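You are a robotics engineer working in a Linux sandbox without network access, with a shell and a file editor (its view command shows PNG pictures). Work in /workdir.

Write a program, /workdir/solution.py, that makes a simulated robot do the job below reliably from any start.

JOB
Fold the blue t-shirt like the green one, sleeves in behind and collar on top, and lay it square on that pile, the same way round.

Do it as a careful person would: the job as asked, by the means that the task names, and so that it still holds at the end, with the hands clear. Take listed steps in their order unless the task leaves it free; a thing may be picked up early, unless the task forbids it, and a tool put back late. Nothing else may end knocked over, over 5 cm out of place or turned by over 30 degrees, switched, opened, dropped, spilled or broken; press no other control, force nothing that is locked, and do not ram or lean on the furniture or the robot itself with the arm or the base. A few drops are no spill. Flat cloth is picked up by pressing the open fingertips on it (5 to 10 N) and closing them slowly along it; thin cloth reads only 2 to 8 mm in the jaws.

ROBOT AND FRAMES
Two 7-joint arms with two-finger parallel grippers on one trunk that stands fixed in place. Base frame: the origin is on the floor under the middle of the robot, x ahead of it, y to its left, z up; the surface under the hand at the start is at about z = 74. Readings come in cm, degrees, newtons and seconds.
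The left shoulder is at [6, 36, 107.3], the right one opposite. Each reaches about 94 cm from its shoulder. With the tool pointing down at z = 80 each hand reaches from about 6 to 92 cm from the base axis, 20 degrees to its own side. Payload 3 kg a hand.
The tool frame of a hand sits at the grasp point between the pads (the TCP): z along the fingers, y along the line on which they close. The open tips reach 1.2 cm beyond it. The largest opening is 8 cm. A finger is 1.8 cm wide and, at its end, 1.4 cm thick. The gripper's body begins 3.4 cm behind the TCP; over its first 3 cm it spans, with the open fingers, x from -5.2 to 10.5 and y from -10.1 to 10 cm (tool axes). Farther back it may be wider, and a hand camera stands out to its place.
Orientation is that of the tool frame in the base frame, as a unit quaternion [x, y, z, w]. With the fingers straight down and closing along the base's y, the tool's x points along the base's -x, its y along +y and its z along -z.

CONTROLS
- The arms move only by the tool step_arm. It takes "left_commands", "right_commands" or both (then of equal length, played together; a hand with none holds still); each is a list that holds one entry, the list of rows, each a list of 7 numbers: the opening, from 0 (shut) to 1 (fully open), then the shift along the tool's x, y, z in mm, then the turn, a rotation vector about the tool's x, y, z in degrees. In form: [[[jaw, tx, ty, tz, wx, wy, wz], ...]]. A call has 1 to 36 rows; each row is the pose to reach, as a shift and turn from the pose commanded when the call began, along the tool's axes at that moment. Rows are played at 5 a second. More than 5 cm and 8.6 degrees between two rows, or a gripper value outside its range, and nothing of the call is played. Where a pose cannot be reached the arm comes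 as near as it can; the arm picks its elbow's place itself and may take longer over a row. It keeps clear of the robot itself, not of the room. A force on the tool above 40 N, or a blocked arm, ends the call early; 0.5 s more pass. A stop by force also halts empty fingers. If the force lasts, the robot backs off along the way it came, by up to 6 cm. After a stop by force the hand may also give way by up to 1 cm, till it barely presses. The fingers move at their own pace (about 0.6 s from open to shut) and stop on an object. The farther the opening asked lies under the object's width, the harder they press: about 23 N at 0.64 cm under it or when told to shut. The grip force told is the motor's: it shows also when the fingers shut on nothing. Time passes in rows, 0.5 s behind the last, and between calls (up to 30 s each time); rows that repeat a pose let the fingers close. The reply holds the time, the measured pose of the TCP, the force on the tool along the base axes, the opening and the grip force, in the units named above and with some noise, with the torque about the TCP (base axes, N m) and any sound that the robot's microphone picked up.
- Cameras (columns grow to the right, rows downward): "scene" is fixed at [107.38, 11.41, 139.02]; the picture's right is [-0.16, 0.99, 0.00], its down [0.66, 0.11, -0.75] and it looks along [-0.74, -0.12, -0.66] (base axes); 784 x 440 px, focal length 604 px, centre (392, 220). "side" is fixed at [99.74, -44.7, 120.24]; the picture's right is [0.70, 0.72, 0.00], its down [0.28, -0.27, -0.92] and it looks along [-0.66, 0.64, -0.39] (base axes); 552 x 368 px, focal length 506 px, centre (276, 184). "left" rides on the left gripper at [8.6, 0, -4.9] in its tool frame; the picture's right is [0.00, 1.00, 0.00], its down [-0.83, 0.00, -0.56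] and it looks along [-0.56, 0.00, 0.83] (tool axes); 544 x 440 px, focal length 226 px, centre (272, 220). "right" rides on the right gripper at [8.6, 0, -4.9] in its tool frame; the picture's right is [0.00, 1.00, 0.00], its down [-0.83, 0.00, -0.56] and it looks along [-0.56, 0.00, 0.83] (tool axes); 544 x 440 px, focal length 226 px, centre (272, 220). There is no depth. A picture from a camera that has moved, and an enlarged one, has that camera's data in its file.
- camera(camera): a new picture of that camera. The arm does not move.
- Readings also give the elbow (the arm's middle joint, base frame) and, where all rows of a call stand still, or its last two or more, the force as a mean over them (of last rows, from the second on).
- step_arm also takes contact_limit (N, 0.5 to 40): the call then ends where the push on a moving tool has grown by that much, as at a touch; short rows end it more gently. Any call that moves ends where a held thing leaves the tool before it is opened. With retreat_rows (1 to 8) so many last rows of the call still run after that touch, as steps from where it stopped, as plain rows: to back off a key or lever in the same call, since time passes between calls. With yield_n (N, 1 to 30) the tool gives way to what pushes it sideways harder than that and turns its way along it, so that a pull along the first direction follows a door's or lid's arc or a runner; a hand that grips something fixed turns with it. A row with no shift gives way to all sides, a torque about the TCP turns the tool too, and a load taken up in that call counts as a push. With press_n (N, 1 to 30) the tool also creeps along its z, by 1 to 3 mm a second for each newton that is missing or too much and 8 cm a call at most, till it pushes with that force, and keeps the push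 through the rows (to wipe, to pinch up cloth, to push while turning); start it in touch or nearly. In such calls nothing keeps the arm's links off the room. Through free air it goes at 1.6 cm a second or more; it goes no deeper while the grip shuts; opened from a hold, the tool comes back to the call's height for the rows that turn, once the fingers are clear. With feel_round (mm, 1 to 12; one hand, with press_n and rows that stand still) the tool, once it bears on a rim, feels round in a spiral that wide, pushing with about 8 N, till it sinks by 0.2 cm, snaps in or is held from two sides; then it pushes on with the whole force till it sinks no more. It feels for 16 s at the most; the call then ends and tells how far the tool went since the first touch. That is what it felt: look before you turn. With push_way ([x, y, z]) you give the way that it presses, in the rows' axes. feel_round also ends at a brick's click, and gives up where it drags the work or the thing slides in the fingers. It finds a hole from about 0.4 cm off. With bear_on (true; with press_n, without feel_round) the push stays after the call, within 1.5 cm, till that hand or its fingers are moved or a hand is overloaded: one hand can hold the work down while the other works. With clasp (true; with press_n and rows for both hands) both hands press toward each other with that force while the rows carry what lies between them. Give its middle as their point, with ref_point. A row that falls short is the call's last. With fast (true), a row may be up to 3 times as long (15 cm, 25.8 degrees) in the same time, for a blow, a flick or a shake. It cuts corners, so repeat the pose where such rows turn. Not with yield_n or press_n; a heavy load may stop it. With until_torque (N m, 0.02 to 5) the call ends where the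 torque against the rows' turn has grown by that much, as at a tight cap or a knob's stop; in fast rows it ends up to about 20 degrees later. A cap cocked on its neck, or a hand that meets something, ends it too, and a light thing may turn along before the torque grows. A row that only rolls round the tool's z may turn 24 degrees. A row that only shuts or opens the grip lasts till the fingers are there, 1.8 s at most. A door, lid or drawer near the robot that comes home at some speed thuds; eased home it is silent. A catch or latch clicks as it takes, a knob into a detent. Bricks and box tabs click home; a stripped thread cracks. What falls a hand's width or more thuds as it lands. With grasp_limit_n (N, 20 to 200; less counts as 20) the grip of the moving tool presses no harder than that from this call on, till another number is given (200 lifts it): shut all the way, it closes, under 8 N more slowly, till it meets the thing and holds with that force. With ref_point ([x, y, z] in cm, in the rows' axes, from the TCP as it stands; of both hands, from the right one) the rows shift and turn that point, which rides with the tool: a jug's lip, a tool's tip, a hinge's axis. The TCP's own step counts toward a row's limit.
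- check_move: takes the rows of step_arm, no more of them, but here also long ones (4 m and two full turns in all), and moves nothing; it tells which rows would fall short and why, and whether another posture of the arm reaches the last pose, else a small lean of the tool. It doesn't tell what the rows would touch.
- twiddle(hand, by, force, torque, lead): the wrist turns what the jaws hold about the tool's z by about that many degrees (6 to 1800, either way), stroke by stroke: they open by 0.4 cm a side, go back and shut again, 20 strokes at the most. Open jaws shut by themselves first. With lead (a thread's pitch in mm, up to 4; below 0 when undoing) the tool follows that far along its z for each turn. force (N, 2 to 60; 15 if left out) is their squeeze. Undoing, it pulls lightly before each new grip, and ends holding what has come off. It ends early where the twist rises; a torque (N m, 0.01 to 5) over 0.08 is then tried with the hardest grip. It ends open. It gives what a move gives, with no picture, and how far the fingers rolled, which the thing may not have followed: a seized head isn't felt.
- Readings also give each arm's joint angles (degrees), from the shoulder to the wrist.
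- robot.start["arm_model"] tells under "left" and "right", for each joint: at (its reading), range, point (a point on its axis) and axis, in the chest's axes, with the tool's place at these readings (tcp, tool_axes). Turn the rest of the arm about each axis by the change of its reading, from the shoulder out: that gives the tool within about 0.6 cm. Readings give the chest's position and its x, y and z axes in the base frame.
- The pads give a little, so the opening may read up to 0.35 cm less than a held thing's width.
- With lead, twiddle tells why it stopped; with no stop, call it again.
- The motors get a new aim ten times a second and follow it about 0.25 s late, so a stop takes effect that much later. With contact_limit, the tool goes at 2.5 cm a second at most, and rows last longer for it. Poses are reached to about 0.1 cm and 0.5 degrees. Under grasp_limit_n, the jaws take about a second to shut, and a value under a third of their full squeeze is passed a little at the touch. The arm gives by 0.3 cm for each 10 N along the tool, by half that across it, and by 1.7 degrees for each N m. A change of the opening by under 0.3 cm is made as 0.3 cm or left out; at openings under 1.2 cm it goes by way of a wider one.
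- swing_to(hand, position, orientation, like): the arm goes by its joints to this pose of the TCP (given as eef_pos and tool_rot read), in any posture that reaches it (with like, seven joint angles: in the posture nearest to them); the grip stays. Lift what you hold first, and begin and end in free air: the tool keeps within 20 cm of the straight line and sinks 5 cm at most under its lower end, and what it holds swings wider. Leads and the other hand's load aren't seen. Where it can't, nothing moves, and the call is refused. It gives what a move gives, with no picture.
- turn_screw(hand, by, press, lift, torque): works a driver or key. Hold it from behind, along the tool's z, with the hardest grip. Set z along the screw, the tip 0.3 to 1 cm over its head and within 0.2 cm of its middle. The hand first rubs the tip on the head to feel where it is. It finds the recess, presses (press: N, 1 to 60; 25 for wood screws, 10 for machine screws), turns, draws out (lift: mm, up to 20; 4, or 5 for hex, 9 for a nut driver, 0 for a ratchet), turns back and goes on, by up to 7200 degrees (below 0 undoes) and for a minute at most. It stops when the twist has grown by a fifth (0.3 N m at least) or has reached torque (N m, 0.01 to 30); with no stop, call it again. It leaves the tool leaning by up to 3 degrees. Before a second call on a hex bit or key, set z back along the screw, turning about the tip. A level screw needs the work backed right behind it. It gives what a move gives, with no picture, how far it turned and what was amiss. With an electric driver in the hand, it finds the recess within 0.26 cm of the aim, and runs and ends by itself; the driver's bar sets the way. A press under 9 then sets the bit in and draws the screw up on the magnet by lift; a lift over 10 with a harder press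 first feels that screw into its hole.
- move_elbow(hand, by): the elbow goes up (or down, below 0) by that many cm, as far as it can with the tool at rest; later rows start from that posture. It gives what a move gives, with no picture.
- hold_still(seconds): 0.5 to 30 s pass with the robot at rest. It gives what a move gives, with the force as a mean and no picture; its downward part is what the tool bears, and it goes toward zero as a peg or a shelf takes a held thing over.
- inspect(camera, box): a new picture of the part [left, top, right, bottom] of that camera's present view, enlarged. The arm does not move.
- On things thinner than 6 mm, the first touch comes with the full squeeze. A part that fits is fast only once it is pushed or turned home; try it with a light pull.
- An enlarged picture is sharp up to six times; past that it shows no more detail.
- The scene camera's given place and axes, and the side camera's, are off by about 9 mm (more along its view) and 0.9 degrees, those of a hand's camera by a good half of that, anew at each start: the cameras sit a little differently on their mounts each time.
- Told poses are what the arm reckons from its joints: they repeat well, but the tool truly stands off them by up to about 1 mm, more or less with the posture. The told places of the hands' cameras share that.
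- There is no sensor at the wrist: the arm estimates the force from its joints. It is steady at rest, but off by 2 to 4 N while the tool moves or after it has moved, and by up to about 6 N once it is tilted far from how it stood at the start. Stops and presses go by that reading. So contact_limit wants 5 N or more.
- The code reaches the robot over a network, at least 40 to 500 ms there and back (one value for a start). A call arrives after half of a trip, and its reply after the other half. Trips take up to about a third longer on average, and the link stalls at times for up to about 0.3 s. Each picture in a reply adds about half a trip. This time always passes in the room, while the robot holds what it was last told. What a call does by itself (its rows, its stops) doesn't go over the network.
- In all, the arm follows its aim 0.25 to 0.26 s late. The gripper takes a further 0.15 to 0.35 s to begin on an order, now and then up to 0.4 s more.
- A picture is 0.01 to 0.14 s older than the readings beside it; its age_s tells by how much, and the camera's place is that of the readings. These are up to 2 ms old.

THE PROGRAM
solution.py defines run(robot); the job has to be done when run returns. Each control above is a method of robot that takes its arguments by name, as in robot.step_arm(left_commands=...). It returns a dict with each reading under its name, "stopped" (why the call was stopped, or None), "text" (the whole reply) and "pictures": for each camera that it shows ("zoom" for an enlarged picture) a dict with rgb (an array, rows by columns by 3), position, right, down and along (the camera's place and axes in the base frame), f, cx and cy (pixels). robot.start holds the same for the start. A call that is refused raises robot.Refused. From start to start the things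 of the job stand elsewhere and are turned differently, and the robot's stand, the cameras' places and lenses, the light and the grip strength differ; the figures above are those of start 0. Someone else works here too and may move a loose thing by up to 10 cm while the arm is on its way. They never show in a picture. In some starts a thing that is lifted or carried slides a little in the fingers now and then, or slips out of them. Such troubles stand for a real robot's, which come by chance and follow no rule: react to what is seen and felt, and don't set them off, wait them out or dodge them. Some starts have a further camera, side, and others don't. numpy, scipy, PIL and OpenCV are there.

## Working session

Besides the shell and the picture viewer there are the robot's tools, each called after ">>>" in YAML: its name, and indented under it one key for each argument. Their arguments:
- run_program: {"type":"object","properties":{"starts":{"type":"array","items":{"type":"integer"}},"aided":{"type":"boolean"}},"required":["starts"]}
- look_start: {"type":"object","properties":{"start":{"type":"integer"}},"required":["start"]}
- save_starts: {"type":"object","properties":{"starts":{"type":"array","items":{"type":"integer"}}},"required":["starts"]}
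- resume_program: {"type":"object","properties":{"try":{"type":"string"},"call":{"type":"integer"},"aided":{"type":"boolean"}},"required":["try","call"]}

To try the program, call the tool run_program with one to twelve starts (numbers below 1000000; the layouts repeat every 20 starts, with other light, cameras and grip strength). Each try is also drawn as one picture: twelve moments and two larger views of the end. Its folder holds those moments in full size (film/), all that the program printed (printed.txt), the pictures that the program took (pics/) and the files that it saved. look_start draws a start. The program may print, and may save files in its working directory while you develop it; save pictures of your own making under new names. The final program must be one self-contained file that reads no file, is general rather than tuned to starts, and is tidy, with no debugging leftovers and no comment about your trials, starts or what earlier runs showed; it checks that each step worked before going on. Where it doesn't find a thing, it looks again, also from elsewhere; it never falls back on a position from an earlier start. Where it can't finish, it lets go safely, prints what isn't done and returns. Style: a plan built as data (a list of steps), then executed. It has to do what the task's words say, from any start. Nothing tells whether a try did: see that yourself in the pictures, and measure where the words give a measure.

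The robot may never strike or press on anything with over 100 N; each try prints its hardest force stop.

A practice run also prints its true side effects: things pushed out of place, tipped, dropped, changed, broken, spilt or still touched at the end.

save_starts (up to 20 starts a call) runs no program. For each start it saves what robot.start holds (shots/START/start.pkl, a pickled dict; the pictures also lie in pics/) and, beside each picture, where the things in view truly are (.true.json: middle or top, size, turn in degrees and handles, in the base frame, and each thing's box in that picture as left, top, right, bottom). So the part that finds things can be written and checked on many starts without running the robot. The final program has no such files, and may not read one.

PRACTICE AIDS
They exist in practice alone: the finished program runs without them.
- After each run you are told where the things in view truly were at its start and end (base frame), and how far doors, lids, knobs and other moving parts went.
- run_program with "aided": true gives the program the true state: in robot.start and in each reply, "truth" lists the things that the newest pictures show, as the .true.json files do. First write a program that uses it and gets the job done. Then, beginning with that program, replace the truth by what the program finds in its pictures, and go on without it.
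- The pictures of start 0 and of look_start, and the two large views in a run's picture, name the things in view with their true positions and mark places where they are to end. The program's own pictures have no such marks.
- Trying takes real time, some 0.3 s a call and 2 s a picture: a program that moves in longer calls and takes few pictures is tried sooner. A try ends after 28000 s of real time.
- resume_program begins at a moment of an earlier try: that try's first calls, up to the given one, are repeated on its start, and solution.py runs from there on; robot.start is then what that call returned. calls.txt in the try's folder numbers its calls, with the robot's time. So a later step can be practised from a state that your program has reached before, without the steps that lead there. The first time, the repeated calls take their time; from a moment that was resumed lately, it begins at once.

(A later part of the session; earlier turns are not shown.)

```bash
cd /workdir; cat src/b_see.py src/c_find.py
```

```text
# ---------------------------------------------------------------- pictures

def project(picture, points):
    offset = points - np.asarray(picture["position"])
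    depth = np.maximum(offset @ picture["along"], 1e-3)
    return np.stack([picture["cx"] + picture["f"] * (offset @ picture["right"]) / depth,
                     picture["cy"] + picture["f"] * (offset @ picture["down"]) / depth], -1)


def mount_error(pictures):
    """Shift and roll of a hand's camera on its mount, from where it shows the open finger pads."""
    bright = np.max([cv2.GaussianBlur(p["rgb"].max(2).astype(np.float32), (0, 0), 0.8) for p in pictures], 0)
    corners = []
    for left in (70, 304):
        window = cv2.resize(bright[250:400, left:left + 170], None, fx=4, fy=4, interpolation=cv2.INTER_CUBIC)
        smooth = cv2.blur(window, (81, 81))
        seed = np.unravel_index(smooth.argmin(), smooth.shape)
        dark = window < 0.67 * smooth[seed] + 0.33 * np.percentile(window, 75)
        labels = ndimage.label(cv2.morphologyEx(dark.astype(np.uint8), cv2.MORPH_OPEN, np.ones((9, 9))))[0]
        rows, columns = np.nonzero(labels == labels[seed])
        columns = columns[rows < rows.min() + 180]
        corners.append((left + (columns.max() + 1 if left < 272 else columns.min()) / 4, 250 + rows.min() / 4))
    (u0, v0), (u1, v1) = corners
    depth = 226 * 8 / max(u1 - u0, 1)
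    shift = np.array([-((u0 + u1) / 2 - 272) * depth / 226,
                      3.22 - ((v0 + v1) / 2 - 220) * (depth - 0.5) / 226, 9.85 - depth])
    roll = (v0 - v1) / max(u1 - u0, 1)
    if np.linalg.norm(shift) > 2 or abs(roll) > 0.04:
        return None
    return shift + [roll * 3.22, 0, 0], roll


def colours(rgb):
    """Masks of the blue cloth, its red print, the green cloth and the wooden top."""
    red, green, blue = np.moveaxis(cv2.GaussianBlur(rgb, (0, 0), 0.7).astype(np.float32) + 4, -1, 0)
    return dict(blue=(blue > 1.12 * red) & (blue > 0.93 * green),
                print=(red > 1.75 * green) & (blue > 0.75 * green) & (red > 90),
                green=(green > 1.04 * red) & (green > 1.2 * blue),
                wood=(red > 1.33 * blue) & (green > 1.13 * blue) & (red >= green))


def largest(mask, opening=3):
    """The largest blob of a mask with its holes filled."""
    mask = cv2.morphologyEx(mask.astype(np.uint8), cv2.MORPH_OPEN, np.ones((opening, opening)))
    labels, count = ndimage.label(mask)
    if not count:
        return mask > 0
    return ndimage.binary_fill_holes(labels == np.bincount(labels.ravel())[1:].argmax() + 1)


class Plan:
    """A picture laid flat on the level z: x runs up its rows and y to the left along its columns."""
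    CELL = 0.2

    def __init__(self, picture, centre, z, half=(30, 40)):
        self.picture, self.z, self.corner = picture, z, centre + complex(*half)
        rows, columns = np.indices([round(2 * h / self.CELL) for h in half])
        self.places = self.corner - self.CELL * (rows + 1j * columns)
        points = np.stack([self.places.real, self.places.imag, np.full(rows.shape, z)], -1)
        pixels = project(picture, points).astype(np.float32) - 0.5
        self.rgb = cv2.remap(picture["rgb"], pixels[..., 0], pixels[..., 1], cv2.INTER_LINEAR)
        across, down = np.moveaxis((pixels - [picture["cx"], picture["cy"]]) / picture["f"], -1, 0)
        fingers = (down > 0.21) & (abs(across) > 0.28)
        self.seen = ndimage.binary_erosion(self.rgb.any(2) & ~fingers, iterations=6, border_value=1)
        self.masks = colours(self.rgb)
        self.shirt = largest(self.masks["blue"] | self.masks["print"])
        self.print = self.masks["print"] & self.shirt

    def sample(self, image, places):
        index = (self.corner - np.asarray(places)) / self.CELL
        return ndimage.map_coordinates(np.asarray(image, np.float32), [index.real, index.imag],
                                       order=1, mode="nearest")

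    def area(self, mask):
        return np.count_nonzero(mask) * self.CELL ** 2

    def depth_in(self, mask):
        """Distance of each cell from the mask's outline, above 0 inside."""
        return (ndimage.distance_transform_edt(mask) - ndimage.distance_transform_edt(~mask)) * self.CELL


Frame = namedtuple("Frame", "centre turn")
Box = namedtuple("Box", "frame length width")


def world(frame, local):
    return frame.centre + cis(frame.turn) * local


def local(frame, place):
    return (place - frame.centre) / cis(frame.turn)


def fit_box(places, turn):
    """The rectangle round a blob, its length within 45 degrees of the heading turn."""
    def spread(angle):
        spot = places / cis(angle)
        return np.percentile(spot.real, [3, 97]), np.percentile(spot.imag, [3, 97])

    for span, count in ((42, 29), (3, 13)):
        turn = min(turn + np.linspace(-span, span, count), key=lambda a: np.ptp(spread(a), axis=1).prod())
    along, across = spread(turn)
    return Box(Frame(complex(along.mean(), across.mean()) * cis(turn), turn),
               np.ptp(along) / 0.94, np.ptp(across) / 0.94)


# ---------------------------------------------------------------- finding things

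PILE = complex(22.9, 18.9)  # length and width of a folded shirt


def outline_points(frame, size, spacing=1.0):
    along, across = np.meshgrid(np.arange(-0.5, 0.501, spacing / size.real) * size.real,
                                np.arange(-0.5, 0.501, spacing / size.imag) * size.imag)
    return world(frame, (along + 1j * across).ravel())


def find_pile(plan):
    """The frame of the green shirt, its heading toward the collar."""
    green = largest(plan.masks["green"], 5)
    if not 280 < plan.area(green) < 430:
        return None
    box = fit_box(plan.places[green], 0)
    if box.width > box.length:
        box = fit_box(plan.places[green], box.frame.turn - np.copysign(90, box.frame.turn))
    if abs(box.length - 20.4) > 2 or abs(box.width - 17.2) > 1.5:
        return None
    lines = cv2.morphologyEx(cv2.GaussianBlur(plan.rgb[..., 1], (0, 0), 1.2), cv2.MORPH_BLACKHAT, np.ones((11, 11)))
    ribbing = [plan.sample(lines, outline_points(Frame(world(box.frame, end), box.frame.turn), 6 + 10j, 0.2)).mean()
               for end in (5.5, -5.5)]
    frame = box.frame if ribbing[0] > 0.7 * ribbing[1] else Frame(box.frame.centre, wrap(box.frame.turn + 180))
    return Frame(world(frame, PILE.real / 2 - box.length / 2), frame.turn)


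def find_edge(plan):
    """The x of the table's near edge, where it runs across in front of the robot."""
    bright = cv2.GaussianBlur(plan.rgb[..., 1].astype(np.float32), (0, 0), 6, sigmaY=0.8)
    valid = plan.seen[:-4] & plan.seen[4:] & ~plan.shirt[:-4] & ~plan.shirt[4:]
    drop = np.where(valid, np.log((bright[:-4] + 5) / (bright[4:] + 5)), np.nan)
    xs = plan.places[2:-2, 0].real
    rows = np.flatnonzero((xs < 65) & (valid.sum(1) > 80))
    if not len(rows):
        return None
    strength = np.nanpercentile(drop[rows], 40, axis=1)
    return xs[rows[strength.argmax()]] if strength.max() > 0.04 else None


def find_others(plan, edge):
    """Places on the table that are taken by something other than the shirts."""
    red, _, blue = np.moveaxis(cv2.GaussianBlur(plan.rgb, (0, 0), 1.5).astype(np.float32) + 4, -1, 0)
    warmth = (red - blue) / (red + blue)
    cloth = ndimage.binary_dilation(plan.masks["blue"] | plan.masks["green"] | plan.shirt, iterations=12)
    region = plan.seen & ~cloth & (plan.places.real > edge + 2)
    warmth /= np.median(warmth[region])
    labels, count = ndimage.label(ndimage.binary_opening(region & (warmth < 0.62), np.ones((7, 7))))
    contrast = cv2.morphologyEx(warmth, cv2.MORPH_GRADIENT, np.ones((7, 7)))
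    other = np.zeros_like(region)
    for blob in (labels == index + 1 for index in range(count)):
        rim = ndimage.binary_dilation(blob) & ~blob & region
        glare = not rim.any() or np.median(contrast[rim]) < 0.2 or np.percentile(red[blob], 3) > 250
        if not glare:
            other |= blob
    return plan.places[::4, ::4][ndimage.binary_dilation(other, iterations=8)[::4, ::4]]


def outline(plan, centre, toward, spread):
    """The straight piece of the shirt's outline that lies from centre toward a heading.

    Returns a frame on it that points outward, and how far the outline strays from it.
    """
    frame, across, steps = Frame(centre, toward), np.linspace(-spread, spread, 25), np.arange(0, 40, 0.1)
    inside = np.array([plan.sample(plan.shirt, world(frame, steps + 1j * offset)) > 0.5 for offset in across])
    reach = steps[np.argmin(inside, axis=1)]
    slope = stats.theilslopes(reach, across)[0]
    distance = np.median(reach - slope * across)
    stray = np.percentile(abs(reach - slope * across - distance), 90)
    return Frame(world(frame, distance), wrap(toward - np.degrees(np.arctan(slope)))), stray


def sharpest_corner(plan, edge, avoid):
    """The most pointed place of the shirt's outline, away from the places to avoid."""
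    filled = cv2.GaussianBlur(plan.shirt.astype(np.float32), (0, 0), 4 / plan.CELL)
    usable = plan.shirt & (plan.places.real > edge + 1)
    for place in avoid:
        filled += abs(plan.places - place) < 9
    return plan.places[usable][filled[usable].argmin()]
```

```bash
cd /workdir; cat src/c_model.py src/d_unfold.py
```

```text
# ---------------------------------------------------------------- the shirt's shape
# A point of the shirt is its distance from the hem + i times its distance from the middle.

CUT = np.array([16j, 28.5 + 16j, 26 + 19.7j, 34.8 + 25.3j, 40.5 + 16j, 45 + 5.7j, 43.7 + 3j])
CUT = np.r_[CUT, CUT[::-1].conj()]
RIM = np.concatenate([np.linspace(a, b, int(abs(b - a) / 3) + 1, endpoint=False)
                      for a, b in zip(CUT, np.roll(CUT, -1))])
PRINT = 23.3  # where the print begins


def cut_distances():
    inside = np.zeros((600, 600), np.uint8)
    cv2.fillPoly(inside, [np.round(np.c_[CUT.imag * 4 + 300, CUT.real * 4 + 200]).astype(np.int32)], 1)
    return (ndimage.distance_transform_edt(1 - inside) - ndimage.distance_transform_edt(inside)) / 4


CUT_DISTANCES = cut_distances()


def off_shirt(points):
    """How far points lie outside the flat shirt, below 0 inside."""
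    return ndimage.map_coordinates(CUT_DISTANCES, [points.real * 4 + 200, points.imag * 4 + 300],
                                   order=1, mode="nearest")


def mirrored(crease, places):
    return world(crease, -np.conj(local(crease, places)))


class Lay(namedtuple("Lay", "frame crease")):
    """A flat shirt whose part beyond a crease is turned back; the crease's frame points outward."""

    def place(self, points):
        places = world(self.frame, points)
        return np.where(local(self.crease, places).real > 0, mirrored(self.crease, places), places)

    def layers(self, places):
        return local(self.frame, places), local(self.frame, mirrored(self.crease, places))

    def off(self, places):
        return np.maximum(np.minimum(*map(off_shirt, self.layers(places))), local(self.crease, places).real)


def fit_lay(plan, edge):
    """The once-creased shirt that best matches the outline seen, and its mean miss."""
    contour = max(cv2.findContours(plan.shirt.astype(np.uint8), cv2.RETR_EXTERNAL, cv2.CHAIN_APPROX_NONE)[0], key=len)
    hull = cv2.approxPolyDP(cv2.convexHull(contour), 8, True)[:, 0]
    hull, rim = plan.places[hull[:, 1], hull[:, 0]], plan.places[contour[::12, 0, 1], contour[::12, 0, 0]]
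    centre, floor = plan.places[plan.shirt].mean(), np.where(rim.real > edge + 1, -np.inf, 0)
    past_edge = plan.places.real < edge + 1
    hanging = past_edge & ndimage.binary_dilation((plan.shirt & past_edge).any(0), iterations=10)
    beyond = np.clip(-plan.depth_in(plan.shirt | hanging), 0, None)

    def build(x, y, turn, distance, toward):
        return Lay(Frame(x + 1j * y - 24 * cis(turn), turn), Frame(centre + distance * cis(toward), toward))

    def misses(values):
        lay = build(*values)
        return np.concatenate([np.maximum(lay.off(rim), floor), plan.sample(beyond, lay.place(RIM))], -1)

    def cost(miss):
        return np.log1p(miss ** 2).mean(-1)

    steps = np.arange(-15, 16, 3.0)
    x, y, turn = (grid.reshape(-1, 1) for grid in np.meshgrid(steps + centre.real, steps + centre.imag,
                                                              np.arange(-180, 180, 8.0)))
    guesses = []
    for a, b in sorted(zip(hull, np.roll(hull, 1)), key=lambda side: -abs(side[0] - side[1]))[:3]:
        normal = 1j * (b - a) / abs(b - a)
        normal *= np.sign(((a - centre) / normal).real)
        crease = [((a - centre) / normal).real - 0.7, heading(normal)]
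        order = np.argsort(cost(misses([x, y, turn, *crease]) / 2))[:24:2]
        guesses += [[x[i, 0], y[i, 0], turn[i, 0], *crease] for i in order]
    fits = [optimize.least_squares(misses, guess, loss="cauchy", x_scale=[1, 1, 3, 1, 3], max_nfev=25)
            for guess in guesses]
    best = min(fits, key=lambda fit: fit.cost)
    lay = build(*best.x)
    if local(lay.crease, world(lay.frame, 24)).real > 0:
        turn = wrap(2 * lay.crease.turn + 180 - lay.frame.turn)
        lay = Lay(Frame(mirrored(lay.crease, lay.frame.centre), turn), lay.crease)
    return Lay(Frame(lay.frame.centre, wrap(lay.frame.turn)), lay.crease), np.minimum(abs(best.fun), 4).mean()


def upper_corner_misses(lay, places, side):
    """For each place, how far the cloth that a pinch there would catch is from a shoulder and its sleeve."""
    seam = np.linspace(complex(38.5, 14 * side), complex(35, 21 * side), 8)
    extra = 0.12 * abs(np.arange(8) - 4)
    layers = lay.layers(places)
    outside = [off_shirt(points) for points in layers]
    misses = [((abs(points[:, None] - seam) + extra).min(1)) * np.clip(2.5 - off, 0, 1)
              for points, off in zip(layers, outside)]
    return np.where(np.minimum(*outside) < 0.5, np.maximum(*misses), 99)


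def find_sides(plan, waist, spread):
    """The frame midway between the straight sides of a flat body, seen from a frame at its waist, or None."""
    (left, left_stray), (right, right_stray) = (
        outline(plan, waist.centre, waist.turn + 90 * side, spread) for side in (1, -1))
    turns = wrap(np.array([left.turn - 90, right.turn + 90]) - waist.turn)
    if not 28.5 < abs(left.centre - right.centre) < 34.5 or max(left_stray, right_stray) > 0.9 or np.ptp(turns) > 12:
        return None
    return Frame((left.centre + right.centre) / 2, waist.turn + turns.mean())


def find_hem(plan, edge, turn):
    """The frame at the middle of the hem of a spread shirt whose collar lies about toward the heading turn, or None."""
    places = plan.places[plan.shirt & (plan.places.real > edge)]
    if plan.area(plan.shirt) < 900:
        return None
    along = (places / cis(turn)).real
    for depth in (13, 10, 16):
        middle = find_sides(plan, Frame(places[abs(along - along.min() - depth) < 1].mean(), turn), 5.5)
        if middle is not None:
            hem = outline(plan, middle.centre, middle.turn + 180, 10)[0]
            return Frame(hem.centre, middle.turn) if abs(wrap(hem.turn - middle.turn - 180)) < 20 else None
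    return None


def find_body(plan, edge, turn):
    """The frame at the middle of the hem of a flat shirt that shows its print, told by the print's tip, or None."""
    if plan.area(plan.print) < 20:
        return None
    spots = plan.places[plan.print]
    middle = Frame(spots.mean(), turn)
    for _ in range(2):
        tip = np.percentile(local(middle, spots).real, 0.5)
        spread = 7.0 if turn else np.clip((world(middle, tip).real - edge - 1) / 2, 2.5, 7)
        middle = find_sides(plan, Frame(world(middle, tip + 1.5 - spread), middle.turn), spread)
        if middle is None:
            return None
    spots = local(middle, spots)
    if abs(spots.imag.mean()) > 2.2:
        return None
    return Frame(world(middle, np.percentile(spots.real, 0.5) - PRINT), middle.turn)


def find_half(plan, turn):
    """The frame at the middle of the cross fold of a shirt that is folded in half, or None."""
    if plan.area(plan.print) < 25:
        return None
    fold, stray = outline(plan, plan.places[plan.print].mean(), turn + 180, 12)
    frame = Frame(fold.centre, turn + wrap(fold.turn - 180 - turn))
    length = np.percentile(local(frame, plan.places[plan.shirt]).real, 99.9)
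    if stray > 1.0 or abs(frame.turn - turn) > 20 or abs(length - PILE.real) > 2.5:
        return None
    return frame


def fold_faults(plan, pile):
    """In what ways the folded shirt differs from the pile that it lies on."""
    if plan.area(plan.print) < 25:
        return ["its front does not show"]
    places = plan.places[plan.shirt]
    box = fit_box(places, pile.turn)
    on_pile, on_box = local(pile, places), local(box.frame, places)
    edges = np.r_[np.percentile(on_pile.real, [0.3, 99.7]), np.percentile(on_pile.imag, [0.3, 99.7])]
    outside = np.maximum(abs(on_box.real) - box.length / 2, abs(on_box.imag) - box.width / 2)
    measures = {"it is turned": abs(box.frame.turn - pile.turn) / 7,
                "its edges are off": abs(abs(edges) - np.repeat([PILE.real, PILE.imag], 2) / 2).max() / 2.4,
                "its size is off": abs(np.diff(edges)[::2] - [PILE.real, PILE.imag]).max() / 2.4,
                "something sticks out": np.percentile(outside, 99.9) / 1.8,
                "its front is off the middle": abs(local(box.frame, plan.places[plan.print]).imag.mean()) / 1.8}
    return [fault for fault, share in measures.items() if share > 1]


# ---------------------------------------------------------------- the job

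Grip = namedtuple("Grip", "place rot")


class Job:
    """What is known about the table, and the robot that works at it."""

    def __init__(self, robot):
        self.rig = Rig(robot)
        self.edge = None  # x of the table's near edge
        self.pile = None  # where the pile is
        self.home = None  # where it belongs, while it stands elsewhere
        self.others = np.zeros(0, complex)  # places taken by other things
        self.plan = None  # the latest view of the shirt
        self.collar = 0  # where its collar points: 0 away from the robot, -180 toward it
        self.shirt = None  # how it lies, as the latest check found it

    @property
    def free_from(self):
        """The y at which the free stretch of table begins, left of the pile."""
        return outline_points(self.pile, PILE).imag.max()

    @property
    def middle(self):
        """The y round which the shirt is spread."""
        low = self.free_from + 26
        beside = self.others.imag[self.others.imag > low - 15]
        high = beside.min() - 26 if len(beside) else low + 100
        return np.clip(0, low, high) if low < high else (low + high) / 2

    def rest(self, hand):
        self.rig.swing(hand, radial(hand, complex(44, SIDE[hand] * 42), 106))

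    def look(self, place, z=TABLE + 0.3, half=(22, 32)):
        """A plan of the table round a place, as the right hand sees it from above."""
        rig = self.rig
        if not rig.holds("left") and (rig.point("left")[0] > 48 or rig.point("left")[1] < place.imag + 25):
            self.rest("left")
        rig.swing("right", way("right", place - 9, TABLE + 38, tool(0, -10), 1.0))
        corners = [at(place + complex(a * half[0], b * half[1]), z) for a in (-1, 1) for b in (-1, 1)]
        return Plan(rig.picture("right", corners), place, z, half)

    def locate_pile(self, near):
        for shift in (0, -12j, 12j):
            pile = find_pile(self.look(near + shift, PILE_TOP - 0.2, (24, 26)))
            if pile is not None:
                self.pile = pile
                return
        raise Failed("the green shirt is not to be seen")

    def locate_shirt(self):
        """A plan that shows the whole of the blue shirt."""
        place = complex(self.edge + 19, self.middle)
        for shift in (0, -20j, 15j, 0):
            plan = self.look(place + shift, half=(26, 40))
            if plan.area(plan.shirt) < 100:
                continue
            middle = plan.places[plan.shirt].imag.mean()
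            if abs(middle - (place + shift).imag) < 14:
                return plan
            return self.look(complex(place.real, np.clip(middle, -45, 22)), half=(26, 40))
        raise Failed("the blue shirt is not to be seen")

    def is_clear(self, point, rot):
        """Whether a hand in this pose keeps off the table, the pile and the other things."""
        body = hand_points(point, rot)
        for places, top in ((outline_points(self.pile, PILE), PILE_TOP + 0.3), (self.others, TABLE + 5.6)):
            low = body[body[:, 2] < top]
            if len(places) and len(low) and abs((low[:, 0] + 1j * low[:, 1])[:, None] - places).min() < 1.3:
                return False
        return body[:, 2].min() > TABLE - 0.5


def hand_points(point, rot):
    """Points on the underside of a hand: its body, its camera and its open fingertips."""
    grid = [(x, y, -3.4) for x in (-4, 0, 4) for y in np.arange(-10, 11, 2.5)]
    grid += [(x, y, -3.4) for x in (7, 10.5) for y in (-2, 2)] + [(0, y, 1.2) for y in (-3.5, 0, 3.5)]
    return point + rot.apply(grid)


def together(stages):
    return {hand: [stage[hand] for stage in stages] for hand in stages[0]}


def survey(job):
    """Set the cameras right and find the table's edge, the pile and whatever else stands there."""
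    rig, plans = job.rig, {}
    for hand in HANDS:
        views = [rig.robot.start["pictures"][hand]]
        for place in (complex(57, SIDE[hand] * 24), complex(62, SIDE[hand] * 34)):
            rig.swing(hand, way(hand, place, TABLE + 40, tool(0, -10), 1.0))
            views.append(rig.robot.camera(camera=hand)["pictures"][hand])
            error = mount_error(views)
            if error is not None:
                rig.mount[hand] = error
                break
        plans[hand] = Plan(rig.corrected(hand, views[-1]), complex(68, SIDE[hand] * 22), TABLE, (28, 42))
    job.edge = find_edge(plans["right"]) or find_edge(plans["left"])
    if job.edge is None:
        raise Failed("no table edge runs across in front of the robot")
    job.others = find_others(plans["left"], job.edge)
    job.pile = find_pile(Plan(plans["right"].picture, 68 - 25j, PILE_TOP - 0.2, (28, 42)))
    if job.pile is None:
        job.locate_pile(68 - 35j)


# ---------------------------------------------------------------- pinching

def grips(job, plan, hand, miss, spins, surface=TABLE):
    """Ways to pinch the shirt with both fingertips on it, best first; miss rates places, spins maps spin to cost."""
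    depth = plan.depth_in(plan.shirt & (plan.places.real > job.edge + 0.3))
    places = plan.places[::3, ::3][depth[::3, ::3] > 0.8]
    misses, found = miss(places), []
    for spin, spin_cost in spins.items():
        support = np.min([plan.sample(depth, places + 2.8j * side * cis(spin)) for side in (1, -1)], 0)
        costs = misses + spin_cost + 3 * np.clip(1.2 - support, 0, None)
        for index in np.argsort(costs)[:400:2]:
            point = at(places[index], surface + TOUCH)
            rots = (tool(spin, lean) for lean in (0, 10, 20))
            rot = next((rot for rot in rots if spare_reach(hand, point, rot) > 1), None)
            if rot is not None and job.is_clear(point, rot):
                found.append((costs[index], Grip(places[index], rot)))
                break
    if not found:
        raise Failed(f"the {hand} hand finds no place to pinch")
    return sorted(found, key=lambda option: option[0])


def spins_round(hand, place, wanted=None):
    """Spins that the wrist allows at a place, each with a cost for how far it is from the one wanted."""
    away = bearing(hand, place)
    spins = away - SIDE[hand] * np.arange(-60, 121, 15)
    return {spin: abs(spin - (away if wanted is None else wanted)) / (200 if wanted is None else 45) for spin in spins}


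def take(job, spots, surface=TABLE, least=0.08, opening=0.55, hover=0.3):
    """Pinch and lift a little; a hand that caught less cloth than the least width tries again."""
    rig, open_spots = job.rig, dict(spots)
    for attempt in range(3):
        rig.pinch(open_spots, surface, opening + 0.07 * attempt, 7.5 + attempt, hover)
        rig.move({hand: [Way(at(spot.place, surface + 5.5))] for hand, spot in open_spots.items()},
                 step=2.5, may_stop=True)
        enough = least if attempt < 2 else 0.6 * least
        open_spots = {hand: spot for hand, spot in spots.items() if rig.width(hand) < enough}
        if not open_spots:
            return
        release(rig, open_spots if attempt < 2 else spots, surface + 2.5)
    raise Failed("the fingers did not catch the cloth")


def release(rig, hands, z=None, jaw=0.5):
    """Let go, at the height z if one is given, and lift the hands off."""
    ways = {}
    for hand in hands:
        point = rig.point(hand) if z is None else at(flat(rig.point(hand)), z)
        ways[hand] = [Way(point), Way(jaw=jaw), Way(point + 10 * UP, within_reach(hand, point + 10 * UP, rig.aim[hand][1]))]
    rig.move(ways, step=3)


def approach(job, spots):
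    """Bring the hands over their spots, the right one first, since it is the one that looks."""
    for hand in sorted(spots, reverse=True):
        job.rig.swing(hand, way(hand, spots[hand].place, TABLE + 20, spots[hand].rot))


# ---------------------------------------------------------------- spreading

TWO_PARTS = 0.57  # jaws that read more than this hold more than the shirt's front and back


def take_tip(job, plan, hand, tip):
    grip = grips(job, plan, hand, lambda places: abs(places - tip), spins_round(hand, tip))[0][1]
    if hand == "left":
        job.rest("right")
    approach(job, {hand: grip})
    take(job, {hand: grip}, hover=1.0)


def farthest(job, plan, origin):
    places = plan.places[plan.shirt & (plan.places.real > job.edge - 1)]
    return places[abs(places - origin).argmax()]


def lay_in_line(job, hand):
    """Let the shirt hang from one hand and lay it along the table, the held end toward that hand's side."""
    rig, x, start = job.rig, job.edge + 14, max(job.free_from + 3, -19)
    start, end = (start, start + 55) if hand == "left" else (start + 28, start + 12)
    here, rot = flat(rig.point(hand)), rig.aim[hand][1]
    rig.move({hand: [way(hand, here, max(TABLE + 22, rig.point(hand)[2]), rot),
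                     radial(hand, complex(x, start), TABLE + 56, 45), Way(), Way()]})
    rig.require_hold(hand)
    rig.move({hand: [radial(hand, complex(x, end - 5 * SIDE[hand]), TABLE + 6),
                     radial(hand, complex(x, end), TABLE + 5)]})
    rig.require_hold(hand)


def take_single_corner(job, plan, tip, avoid):
    """Pinch a tip with the left hand; where two parts of the shirt come with it, try another corner."""
    for tries_left in (2, 1, 0):
        take_tip(job, plan, "left", tip)
        if job.rig.width("left") < TWO_PARTS or not tries_left:
            return
        release(job.rig, ["left"], TABLE + 3)
        avoid = avoid + [tip]
        plan = job.locate_shirt()
        tip = sharpest_corner(plan, job.edge, avoid)


def hang_between(job, span, x, z, lean, across=False):
    """Poses of both hands, span apart and x beyond the table's edge; across turns their jaws across that line."""
    places = {hand: complex(job.edge + x, job.middle + SIDE[hand] * span / 2) for hand in HANDS}
    return {hand: way(hand, place, z, tool(-90 * SIDE[hand], lean, 0)) if across else radial(hand, place, z, lean)
            for hand, place in places.items()}


def draw_over_edge(job, span, depth, across=False):
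    """Lower the stretched shirt in front of the table and draw it up over the edge: its near face comes to lie up."""
    rig = job.rig
    path = [(10, TABLE + 46, 30), (-5, TABLE + 42, 25), (-7, TABLE + 9, 10), (depth, TABLE + 7, 10)]
    stages = [hang_between(job, span, *stage, across) for stage in path]
    rig.move(together(stages[:1]))
    rig.require_hold(*HANDS)
    rig.move(together(stages[1:]))
    rig.require_hold(*HANDS)
    low = all(job.is_clear(rig.point(hand) - 3.5 * UP, rig.aim[hand][1]) for hand in HANDS)
    release(rig, HANDS, TABLE + 3.5 if low else None, 0.6)


def lay_toward_robot(job, span):
    """Touch the stretched shirt down at the back of the table and lay it forward: its far face comes to lie up."""
    rig, back = job.rig, min(35, 88 - job.edge)
    path = [(14, TABLE + 47, 30), (back, TABLE + 47, 45), (back, TABLE + 47, 45),
            (back - 3, TABLE + 42, 45), (back - 23, TABLE + 22, 20), (back - 42, TABLE + 4, 0)]
    stages = [hang_between(job, span, *stage, across=True) for stage in path]
    rig.move(together(stages[:3]), step=3.5)
    rig.require_hold(*HANDS)
    rig.move(together(stages[3:]), step=3)
    release(rig, HANDS, jaw=0.6)


def draw_out(job):
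    """Lay the shirt in a line by one end after the other until its ends are opposite corners; lay it out by these."""
    rig, plan = job.rig, job.plan
    take_tip(job, plan, "left", farthest(job, plan, plan.places[plan.shirt].mean()))
    for enough in (43, 42, 41, 40, 40, 40):
        lay_in_line(job, "left")
        held = flat(rig.point("left"))
        plan = job.look(held - 36j, half=(22, 32))
        tip = farthest(job, plan, held)
        if abs(tip - held) > enough:
            take_tip(job, plan, "right", tip)
            draw_over_edge(job, abs(flat(rig.point("right")) - held), 31)
            return
        release(rig, ["left"])
        take_single_corner(job, plan, tip, [held])
    raise Failed("the shirt stays tangled")


def upper_grips(job, plan, lay):
    """Where to pinch both shoulders or sleeves."""
    places, corners = plan.places[plan.depth_in(plan.shirt) > 2][::5], {}

    def miss(places, side):
        crowding = np.clip(24 - abs(places - corners[-side]), 0, None) if -side in corners else 0
        return upper_corner_misses(lay, places, side) + crowding

    for side in sorted((1, -1), key=lambda side: -np.count_nonzero(miss(places, side) < 3)):
        corners[side] = places[miss(places, side).argmin()]
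    sides = dict(zip(HANDS, sorted(corners, key=lambda side: -corners[side].imag)))
    slant = wrap(heading(corners[sides["left"]] - corners[sides["right"]]) - 90)
    options = {}
    for hand, side in sides.items():
        spins = spins_round(hand, corners[side], np.clip(slant - 12 * SIDE[hand], -60, 60))
        options[hand] = grips(job, plan, hand, lambda places, side=side: miss(places, side), spins)
    pairs = sorted(((a + b, left, right) for a, left in options["left"] for b, right in options["right"]),
                   key=lambda pair: pair[0])
    for cost, left, right in pairs:
        bodies = [hand_points(at(grip.place, 0), grip.rot) for grip in (left, right)]
        apart = np.linalg.norm(bodies[0][:, None] - bodies[1], axis=2).min() > 5 and abs(left.place - right.place) > 20
        if apart and cost < 17:
            return {"left": left, "right": right}
    raise Failed("an upper corner is covered")


def lay_by_shoulders(job):
    """Lay the shirt out by its upper corners, so that its lower half lies flat with the hem near."""
    lay = job.shirt
    spots = upper_grips(job, job.plan, lay)
    layers = [np.ravel(lay.layers(np.array([grip.place]))) for grip in spots.values()]
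    left, right = (points[off_shirt(points) < 0.6] for points in layers)
    approach(job, spots)
    take(job, spots)
    draw_over_edge(job, abs(left[:, None] - right).min(), min(33, 87 - job.edge))
    job.collar = 0


def cross_ways(frame, along, z, half_span=13.4):
    """Poses of both hands on a line across a shirt, their jaws closing along the shirt."""
    line = Frame(world(frame, along), wrap(frame.turn, 180))
    return {hand: way(hand, world(line, 1j * half_span * SIDE[hand]), z, tool(line.turn - 90 * SIDE[hand], 5))
            for hand in HANDS}


def lay_by_hem(job):
    """Let the shirt hang from its hem, so that sleeves and collar fall out, and lay it down with the print up."""
    plan, hem, spots = job.plan, job.shirt, {}
    print_up = np.count_nonzero(local(hem, plan.places[plan.print]).real < 27) > 8
    for hand, pose in cross_ways(hem, 3.4, TABLE, 14).items():
        spin = wrap(hem.turn, 180) - 90 * SIDE[hand]
        spots[hand] = grips(job, plan, hand, lambda places, goal=flat(pose.point): abs(places - goal),
                            {spin + turn * SIDE[hand]: turn / 25 for turn in range(0, 81, 20)})[0][1]
    span = abs(spots["left"].place - spots["right"].place)
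    approach(job, spots)
    take(job, spots)
    if print_up == (job.collar == 0):
        lay_toward_robot(job, span)
        job.collar = 0
    else:
        draw_over_edge(job, span, min(35, 87 - job.edge), across=True)
        job.collar = -180


def see_shirt(job):
    job.plan = job.locate_shirt()


def see_corners(job):
    see_shirt(job)
    job.shirt, miss = fit_lay(job.plan, job.edge)
    if miss > 1.3:
        raise Failed("the shirt does not lie flat enough to tell its corners")


def see_hem(job):
    see_shirt(job)
    job.shirt = find_hem(job.plan, job.edge, job.collar)
    if job.shirt is None:
        raise Failed("the shirt's lower half does not lie flat")


def see_body(job):
    see_shirt(job)
    job.shirt = find_body(job.plan, job.edge, job.collar)
    if job.shirt is None:
        raise Failed("the shirt does not lie flat with its print up")
```

```bash
cd /workdir; cat src/f_fold.py; cat dev/hook.py
```

```text
# ---------------------------------------------------------------- folding

HALF = 22.0  # from the hem to the cross fold
TUCK = 7.8  # from the shirt's middle to the line at which a side is turned under
TUCK_GRIPS = {"left": -9.1, "right": 7.4}  # where the hands hold that line, from its middle toward the collar


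def arc(start, length, bend, share=1.0):
    """Where a pile comes to that is pushed to its left along an arc."""
    turns = start.turn + 90 + bend * share * np.linspace(0.05, 0.95, 10)
    return Frame(start.centre + length * share * cis(turns).mean(), start.turn + bend * share)


def tuck_ways(frame, across, z, lean):
    """Poses of both hands on a line along a folded shirt; the nearer hand leans, to keep the arms apart."""
    near = (1 + SIDE["left"] * cis(frame.turn).real) / 2
    rots = {"left": tool(frame.turn, lean * near), "right": tool(frame.turn + 180, lean * (1 - near))}
    return {hand: way(hand, world(frame, complex(TUCK_GRIPS[hand], across)), z, rots[hand]) for hand in HANDS}


def working_place(pile):
    """The shortest push, as length and bend, after which both hands reach across the pile."""
    for length in np.arange(0, 40.0):
        bend = np.clip(-10 - pile.turn, -2.2 * length, 2.2 * length)
        frame = arc(pile, length, bend)
        corner = at(world(frame, complex(TUCK_GRIPS["left"], -TUCK)), PILE_TOP + 3)
        if spare_reach("left", corner, tool(frame.turn, 30)) > 0:
            break
    return length, bend


def parking_place(job):
    """Where the shirt, folded in half, waits beside the place that the pile will be brought to."""
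    y = arc(job.pile, *working_place(job.pile)).centre.imag + 32
    for depth in (14.5, 13, 11.5):
        park = Frame(complex(job.edge + depth, y), job.collar)
        if job.is_clear(*tuck_ways(park, -TUCK, TABLE + TOUCH, 0)["left"][:2]):
            break
    return park


def fold_in_half(job):
    """Lift the spread shirt by its middle and lay it down collar up, the lower half beneath."""
    rig, body, park = job.rig, job.shirt, parking_place(job)
    fold = Frame(world(park, -PILE.real / 2), park.turn)
    spots = {hand: Grip(flat(pose.point), pose.rot) for hand, pose in cross_ways(body, HALF, TABLE + TOUCH).items()}
    approach(job, spots)
    take(job, spots, least=0.22)
    rig.move(together([cross_ways(body, HALF, TABLE + 30)] + [cross_ways(fold, 20, TABLE + 28)] * 3), step=3)
    rig.require_hold(*HANDS)
    rig.move(together([cross_ways(fold, 20, TABLE + 22), cross_ways(fold, 2, TABLE + 3.5),
                       cross_ways(fold, 0, TABLE + 2.7)]), step=2.5)
    release(rig, HANDS, jaw=0.4)
    job.shirt = park


def see_half(job):
    plan = job.look(job.shirt.centre + (6 if job.collar else 0), TABLE + 0.7, (22, 30))
    fold = find_half(plan, job.collar)
    if fold is None:
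        raise Failed("the shirt is not folded in half neatly")
    job.shirt = Frame(world(fold, PILE.real / 2), fold.turn)


def push_pile(job, length, bend):
    """Slide the pile along an arc with the open fingertips of the right hand against its side."""
    rig, start, side = job.rig, job.pile, np.sign(length)
    lean = 20 if side > 0 else 28
    touch = PILE.imag / 2 + 0.9 * np.cos(np.radians(lean)) + 1.2 * np.sin(np.radians(lean))

    def pose(share, gap, z):
        frame = arc(start, length, bend, share)
        return Way(at(world(frame, -1j * side * (touch + gap)), z),
                   tool(frame.turn + 90, lean, frame.turn + 90 * side), 1.0)

    low = TABLE + 1.7
    rig.swing("right", pose(0, 3.5, TABLE + 18))
    rig.move({"right": [pose(0, 3.5, TABLE + 10)]})
    rig.move({"right": [pose(0, 3.5, low)]}, step=1.2, contact_limit=10)
    rig.move({"right": [pose(share, 0, low) for share in np.linspace(0, 1, 5)]}, step=1.5)
    rig.move({"right": [pose(1, 3, low + 0.5), pose(1, 4, TABLE + 18)]})
    job.pile = arc(start, length, bend)


def fetch_pile(job):
    """Bring the pile to where both hands reach over it."""
    job.locate_pile(job.pile.centre)
    length, bend = working_place(job.pile)
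    if length >= 3:
        job.home = job.home or job.pile
        push_pile(job, length, bend)


def see_both(job):
    see_half(job)
    job.locate_pile(job.pile.centre)
    if working_place(job.pile)[0] >= 3:
        raise Failed("the pile is not within reach of both hands")


def take_tuck_line(job):
    """Pinch the half-folded shirt through all its layers along the line at which its right side turns under."""
    rig, shirt = job.rig, job.shirt
    far = "left" if job.collar else "right"
    near = OTHER[far]
    above = tuck_ways(shirt, -TUCK, TABLE + 14, 25)
    rig.swing(near, radial(near, complex(44, SIDE[near] * 42), 106))
    rig.swing(far, Way(at(complex(68, flat(above[far].point).imag + SIDE[far] * 12), TABLE + 26), tool(-170 * SIDE[far])))
    rig.swing(near, way(near, flat(above[near].point) - 9 + 12j * SIDE[near], TABLE + 26, above[near].rot))
    rig.move({far: [above[far]]})
    for lean in (25, 31, 37):
        low = tuck_ways(shirt, -TUCK, TABLE + TOUCH, lean)
        if rig.can_follow(together([tuck_ways(shirt, -TUCK, TABLE + 9, lean), low])):
            break
    take(job, {hand: Grip(flat(pose.point), pose.rot) for hand, pose in low.items()}, least=0.52, opening=0.6)


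def lay_on_pile(job):
    """Lift the shirt by its right side and lay it on the pile to and fro, so that both sides end beneath it."""
    rig, shirt = job.rig, job.shirt
    pile = Frame(world(job.pile, 0.4), job.pile.turn)
    take_tuck_line(job)
    start, end = world(shirt, -1j * TUCK), world(pile, -5j)
    frames = [Frame(start + (end - start) * share, shirt.turn + (pile.turn - shirt.turn) * share)
              for share in np.linspace(0, 1, 9)]
    for high, low in ((35, 30), (45, 30), (45, 40), (55, 40), (65, 45)):
        carry = [tuck_ways(shirt, -TUCK + 3, TABLE + 22, low)]
        carry += [tuck_ways(frame, 0, PILE_TOP + 35, high) for frame in frames]
        lay = [tuck_ways(pile, across, PILE_TOP + height, high if height > 20 else low)
               for across, height in ((-5, 31), (12, 17), (2, 12), (-5.2, 5.5), (-7.2, 3.8))]
        if rig.can_follow(together(carry + lay)):
            break
    rig.move(together(carry + carry[-1:] * 4), step=3)
    rig.require_hold(*HANDS)
    rig.move(together(lay), step=2)
    release(rig, HANDS, jaw=0.4)
    rig.move({"left": [way("left", world(pile, -22 + 20j), TABLE + 26, tool(pile.turn, 25))]})


def see_neat(job):
    faults = fold_faults(job.look(job.pile.centre + 3, PILE_TOP + 1.5, (20, 22)), job.pile)
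    if faults:
        raise Failed("the shirt does not lie neatly on the pile: " + ", ".join(faults))


def return_pile(job):
    """Slide the pile back to where it stood."""
    def miss(push):
        end = arc(job.pile, *push)
        return abs(end.centre - job.home.centre) ** 2 + (wrap(end.turn - job.home.turn) / 6) ** 2

    if job.home is not None:
        length, bend = optimize.minimize(miss, [0, 0], method="Powell").x
        if abs(length) > 1.5:
            push_pile(job, length, np.clip(bend, -3 * abs(length), 3 * abs(length)))


def see_home(job):
    """Check that the pile is back, by the shirt that now tops it."""
    plan = job.look(job.pile.centre, PILE_TOP + 1.5, (24, 26))
    if plan.area(plan.shirt) < 250:
        raise Failed("the folded shirt is not to be seen")
    job.pile = fit_box(plan.places[plan.shirt], job.pile.turn).frame
    if job.home and (abs(job.pile.centre - job.home.centre) > 3.8 or abs(job.pile.turn - job.home.turn) > 20):
        raise Failed("the pile is not back in its place")


# ---------------------------------------------------------------- setbacks

def let_go(job):
    """Lay down on the table whatever the hands hold, and take them clear."""
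    rig = job.rig
    nearer_first = sorted(HANDS, key=lambda hand: rig.point(hand)[0])
    keeper = next((hand for hand in nearer_first[::-1] if rig.holds(hand)), None)
    for hand in nearer_first:
        if hand != keeper:
            point, rot = rig.aim[hand]
            aside = way(hand, flat(point) - 6 + 8j * SIDE[hand], max(point[2] + 4, TABLE + 20), rot)
            with suppress(Failed):
                rig.move({hand: [Way(jaw=0.6), Way(point + 4 * UP), aside]})
            job.rest(hand)
    if keeper is not None:
        with suppress(Failed):
            lay_in_line(job, keeper)
        release(rig, [keeper])
        job.rest(keeper)


def clear_pile(job):
    """Take the blue shirt off the pile, if it lies there, and put the pile back."""
    top = outline_points(job.pile, PILE - 5 - 5j)
    for _ in range(2):
        plan = job.look(job.pile.centre, PILE_TOP + 1, (24, 26))
        depth = plan.sample(plan.depth_in(plan.shirt), top)
        if depth.max() < 0.5:
            break
        place = top[np.argmax(np.minimum(depth, 3) + 0.05 * top.real)]
        spots = {"right": Grip(place, radial("right", place, PILE_TOP + TOUCH).rot)}
        approach(job, spots)
        take(job, spots, PILE_TOP, hover=2.0)
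        let_go(job)
    job.locate_pile(job.pile.centre)
    return_pile(job)
    job.home = None


# ---------------------------------------------------------------- the plan

Step = namedtuple("Step", "name action check")

STEPS = [
    Step("look over the table", survey, see_shirt),
    Step("draw the shirt out by two opposite corners", draw_out, see_corners),
    Step("lay it out by its shoulders", lay_by_shoulders, see_hem),
    Step("lay it out by its hem with the print up", lay_by_hem, see_body),
    Step("fold it in half", fold_in_half, see_half),
    Step("bring the pile within reach of both hands", fetch_pile, see_both),
    Step("lay the shirt on the pile with the sleeves behind", lay_on_pile, see_neat),
    Step("put the pile back", return_pile, see_home),
]
SETBACKS = 12
LAST_RESTART = 1500  # seconds on the robot's clock


def fall_back(job, index, repeated):
    """The step to go on with after a failure: the same once more if its start still holds, else the unfolding."""
    if index in (0, len(STEPS) - 1):
        return None if index in repeated else index
    if index > 1 and index not in repeated:
        with suppress(Failed):
            STEPS[index - 1].check(job)
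            return index
    if job.rig.state["clock"] > LAST_RESTART:
        return None
    repeated.clear()
    clear_pile(job)
    see_shirt(job)
    return 1


def run(robot):
    job, index, repeated, setbacks = Job(robot), 0, set(), 0
    while index is not None and index < len(STEPS):
        step = STEPS[index]
        try:
            step.action(job)
            step.check(job)
            index += 1
        except Failed as failure:
            setbacks, failed, index = setbacks + 1, index, None
            with suppress(Failed):
                let_go(job)
                if setbacks <= SETBACKS:
                    index = fall_back(job, failed, repeated)
                    repeated.add(index if index == failed else None)
            if index is None:
                print(f"Not done: {step.name} ({failure}).")
                with suppress(Failed):
                    return_pile(job)
    with suppress(Failed):
        job.rest("right")

# ---- development hooks
import builtins, pickle, time, traceback, sys
_f=open('log.txt','w'); _t0=time.time(); _n=[0]; _calls=[0]
def log(*a): builtins.print(f'[{time.time()-_t0:5.0f}]',*a,file=_f,flush=True)
np.set_printoptions(precision=1,suppress=True,legacy='1.25')
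def _r(v):
    if isinstance(v,tuple): return '('+' '.join(_r(x) for x in v)+')'
    if isinstance(v,(complex,float)): return str(np.round(v,1 if abs(v)>3 else 2))
    return str(v)
def _who():
    f=sys._getframe(2); names=[]
    while f is not None and len(names)<3:
        n=f.f_code.co_name
        if n not in ('play','move','call','_call','_picture','_tip','picture','<lambda>','_w'): names.append(n)
        f=f.f_back
    return '<'.join(names)
_ocall=Rig.call
LIMIT=6000
def _call(self,name,**a):
    if time.time()-_t0>LIMIT: raise RuntimeError("wall limit")
    _ocall(self,name,**a)
    L=self.state
    log(f"{L['clock']:.0f}s",name[:5],_who(),*[f"{h[0]}:{np.round(L[h+'_eef_pos'],1).tolist()}F{np.round(L[h+'_force']).astype(int).tolist()}w{L[h+'_gripper_width']:.2f}q{np.round(L[h+'_joint angles']).astype(int).tolist()}".replace(' ','') for h in HANDS if h+'_commands' in a or a.get('hand')==h], L['stopped'] or '', *[l[:160] for l in L['text'].split('\n') if ':' not in l[:45] and 'joints allow' not in l])
Rig.call=_call
def _finit(self,*a):
    Exception.__init__(self,*a); log('FAILED',_who(),*a)
Failed.__init__=_finit
_ocorr=Rig.corrected
def _picture(self,hand,picture):
    p=_ocorr(self,hand,picture); _n[0]+=1; name=f'p{_n[0]:03d}'
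    pickle.dump(p,open(name+'.pkl','wb')); log('PIC',name,_who())
    return p
Rig.corrected=_picture
_oplan=Plan.__init__
def _plan(self,*a,**k):
    _oplan(self,*a,**k); cv2.imwrite(f'plan{_n[0]:03d}.png',self.rgb[:,:,::-1]); log('PLAN',_n[0],a[1:],k)
Plan.__init__=_plan
def _px(plan,p): q=(plan.corner-p)/plan.CELL; return (int(q.imag),int(q.real))
def _mark(plan,tag,res):
    im=np.ascontiguousarray(plan.rgb[:,:,::-1])
    if tag=='fit_lay':
        lay=res[0]
        pts=np.concatenate([np.linspace(a,b,30) for a,b in zip(CUT,np.roll(CUT,-1))])
        for m,p in zip(pts,lay.place(pts)):
            cv2.circle(im,_px(plan,p),0,(0,0,255) if local(lay.crease,world(lay.frame,m)).real>0 else (0,255,255),-1)
    elif isinstance(res,Frame):
        for a,b in ((-16j,16j),(0,22),(22-16j,22+16j)): cv2.line(im,_px(plan,world(res,a)),_px(plan,world(res,b)),(0,255,255),1)
    cv2.putText(im,tag+' '+(f'{res[1]:.2f}' if tag=='fit_lay' else _r(res)),(3,32),0,0.4,(0,0,0))
    cv2.imwrite(f'see{_n[0]:03d}.png',im)
def _wrap(name,mark=False):
    f=globals()[name]
    def _w(*a,**k):
        r=f(*a,**k); log('SEE',name,_r(r))
        if mark: _mark(a[0],name,r)
        return r
    globals()[name]=_w
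for _name in ('fit_lay','find_hem','find_body','find_half','fold_faults'): _wrap(_name,True)
for _name in ('find_pile','parking_place','fall_back','find_edge','sharpest_corner'): _wrap(_name)
_ofar=farthest
def farthest(job,plan,origin):
    r=_ofar(job,plan,origin); log('LINE',round(abs(r-origin),1)); return r
_ogrips=grips
def grips(job,plan,hand,*a,**k):
    r=_ogrips(job,plan,hand,*a,**k); c,g=r[0]
    d=flat(g.rot.apply([0,1,0]))
    for name in (f'plan{_n[0]:03d}.png',f'see{_n[0]:03d}.png'):
        import os
        if os.path.exists(name):
            im=cv2.imread(name); cv2.line(im,_px(plan,g.place-2.8*d),_px(plan,g.place+2.8*d),(0,0,255),2); cv2.imwrite(name,im)
    log('GRIP',hand,round(c,1),np.round(g.place,1),round(heading(d)-90)); return r
_ofollow=Rig.can_follow
def _follow(self,ways):
    r=_ofollow(self,ways); log('FOLLOW',r); return r
Rig.can_follow=_follow
def _step(s):
    def _w(job): log('STEP',s.name); s.action(job)
    return s._replace(action=_w)
STEPS[:]=[_step(s) for s in STEPS]
_orun=run
def run(robot):
    try: _orun(robot)
    except Exception: log(traceback.format_exc())
    log('END')
```

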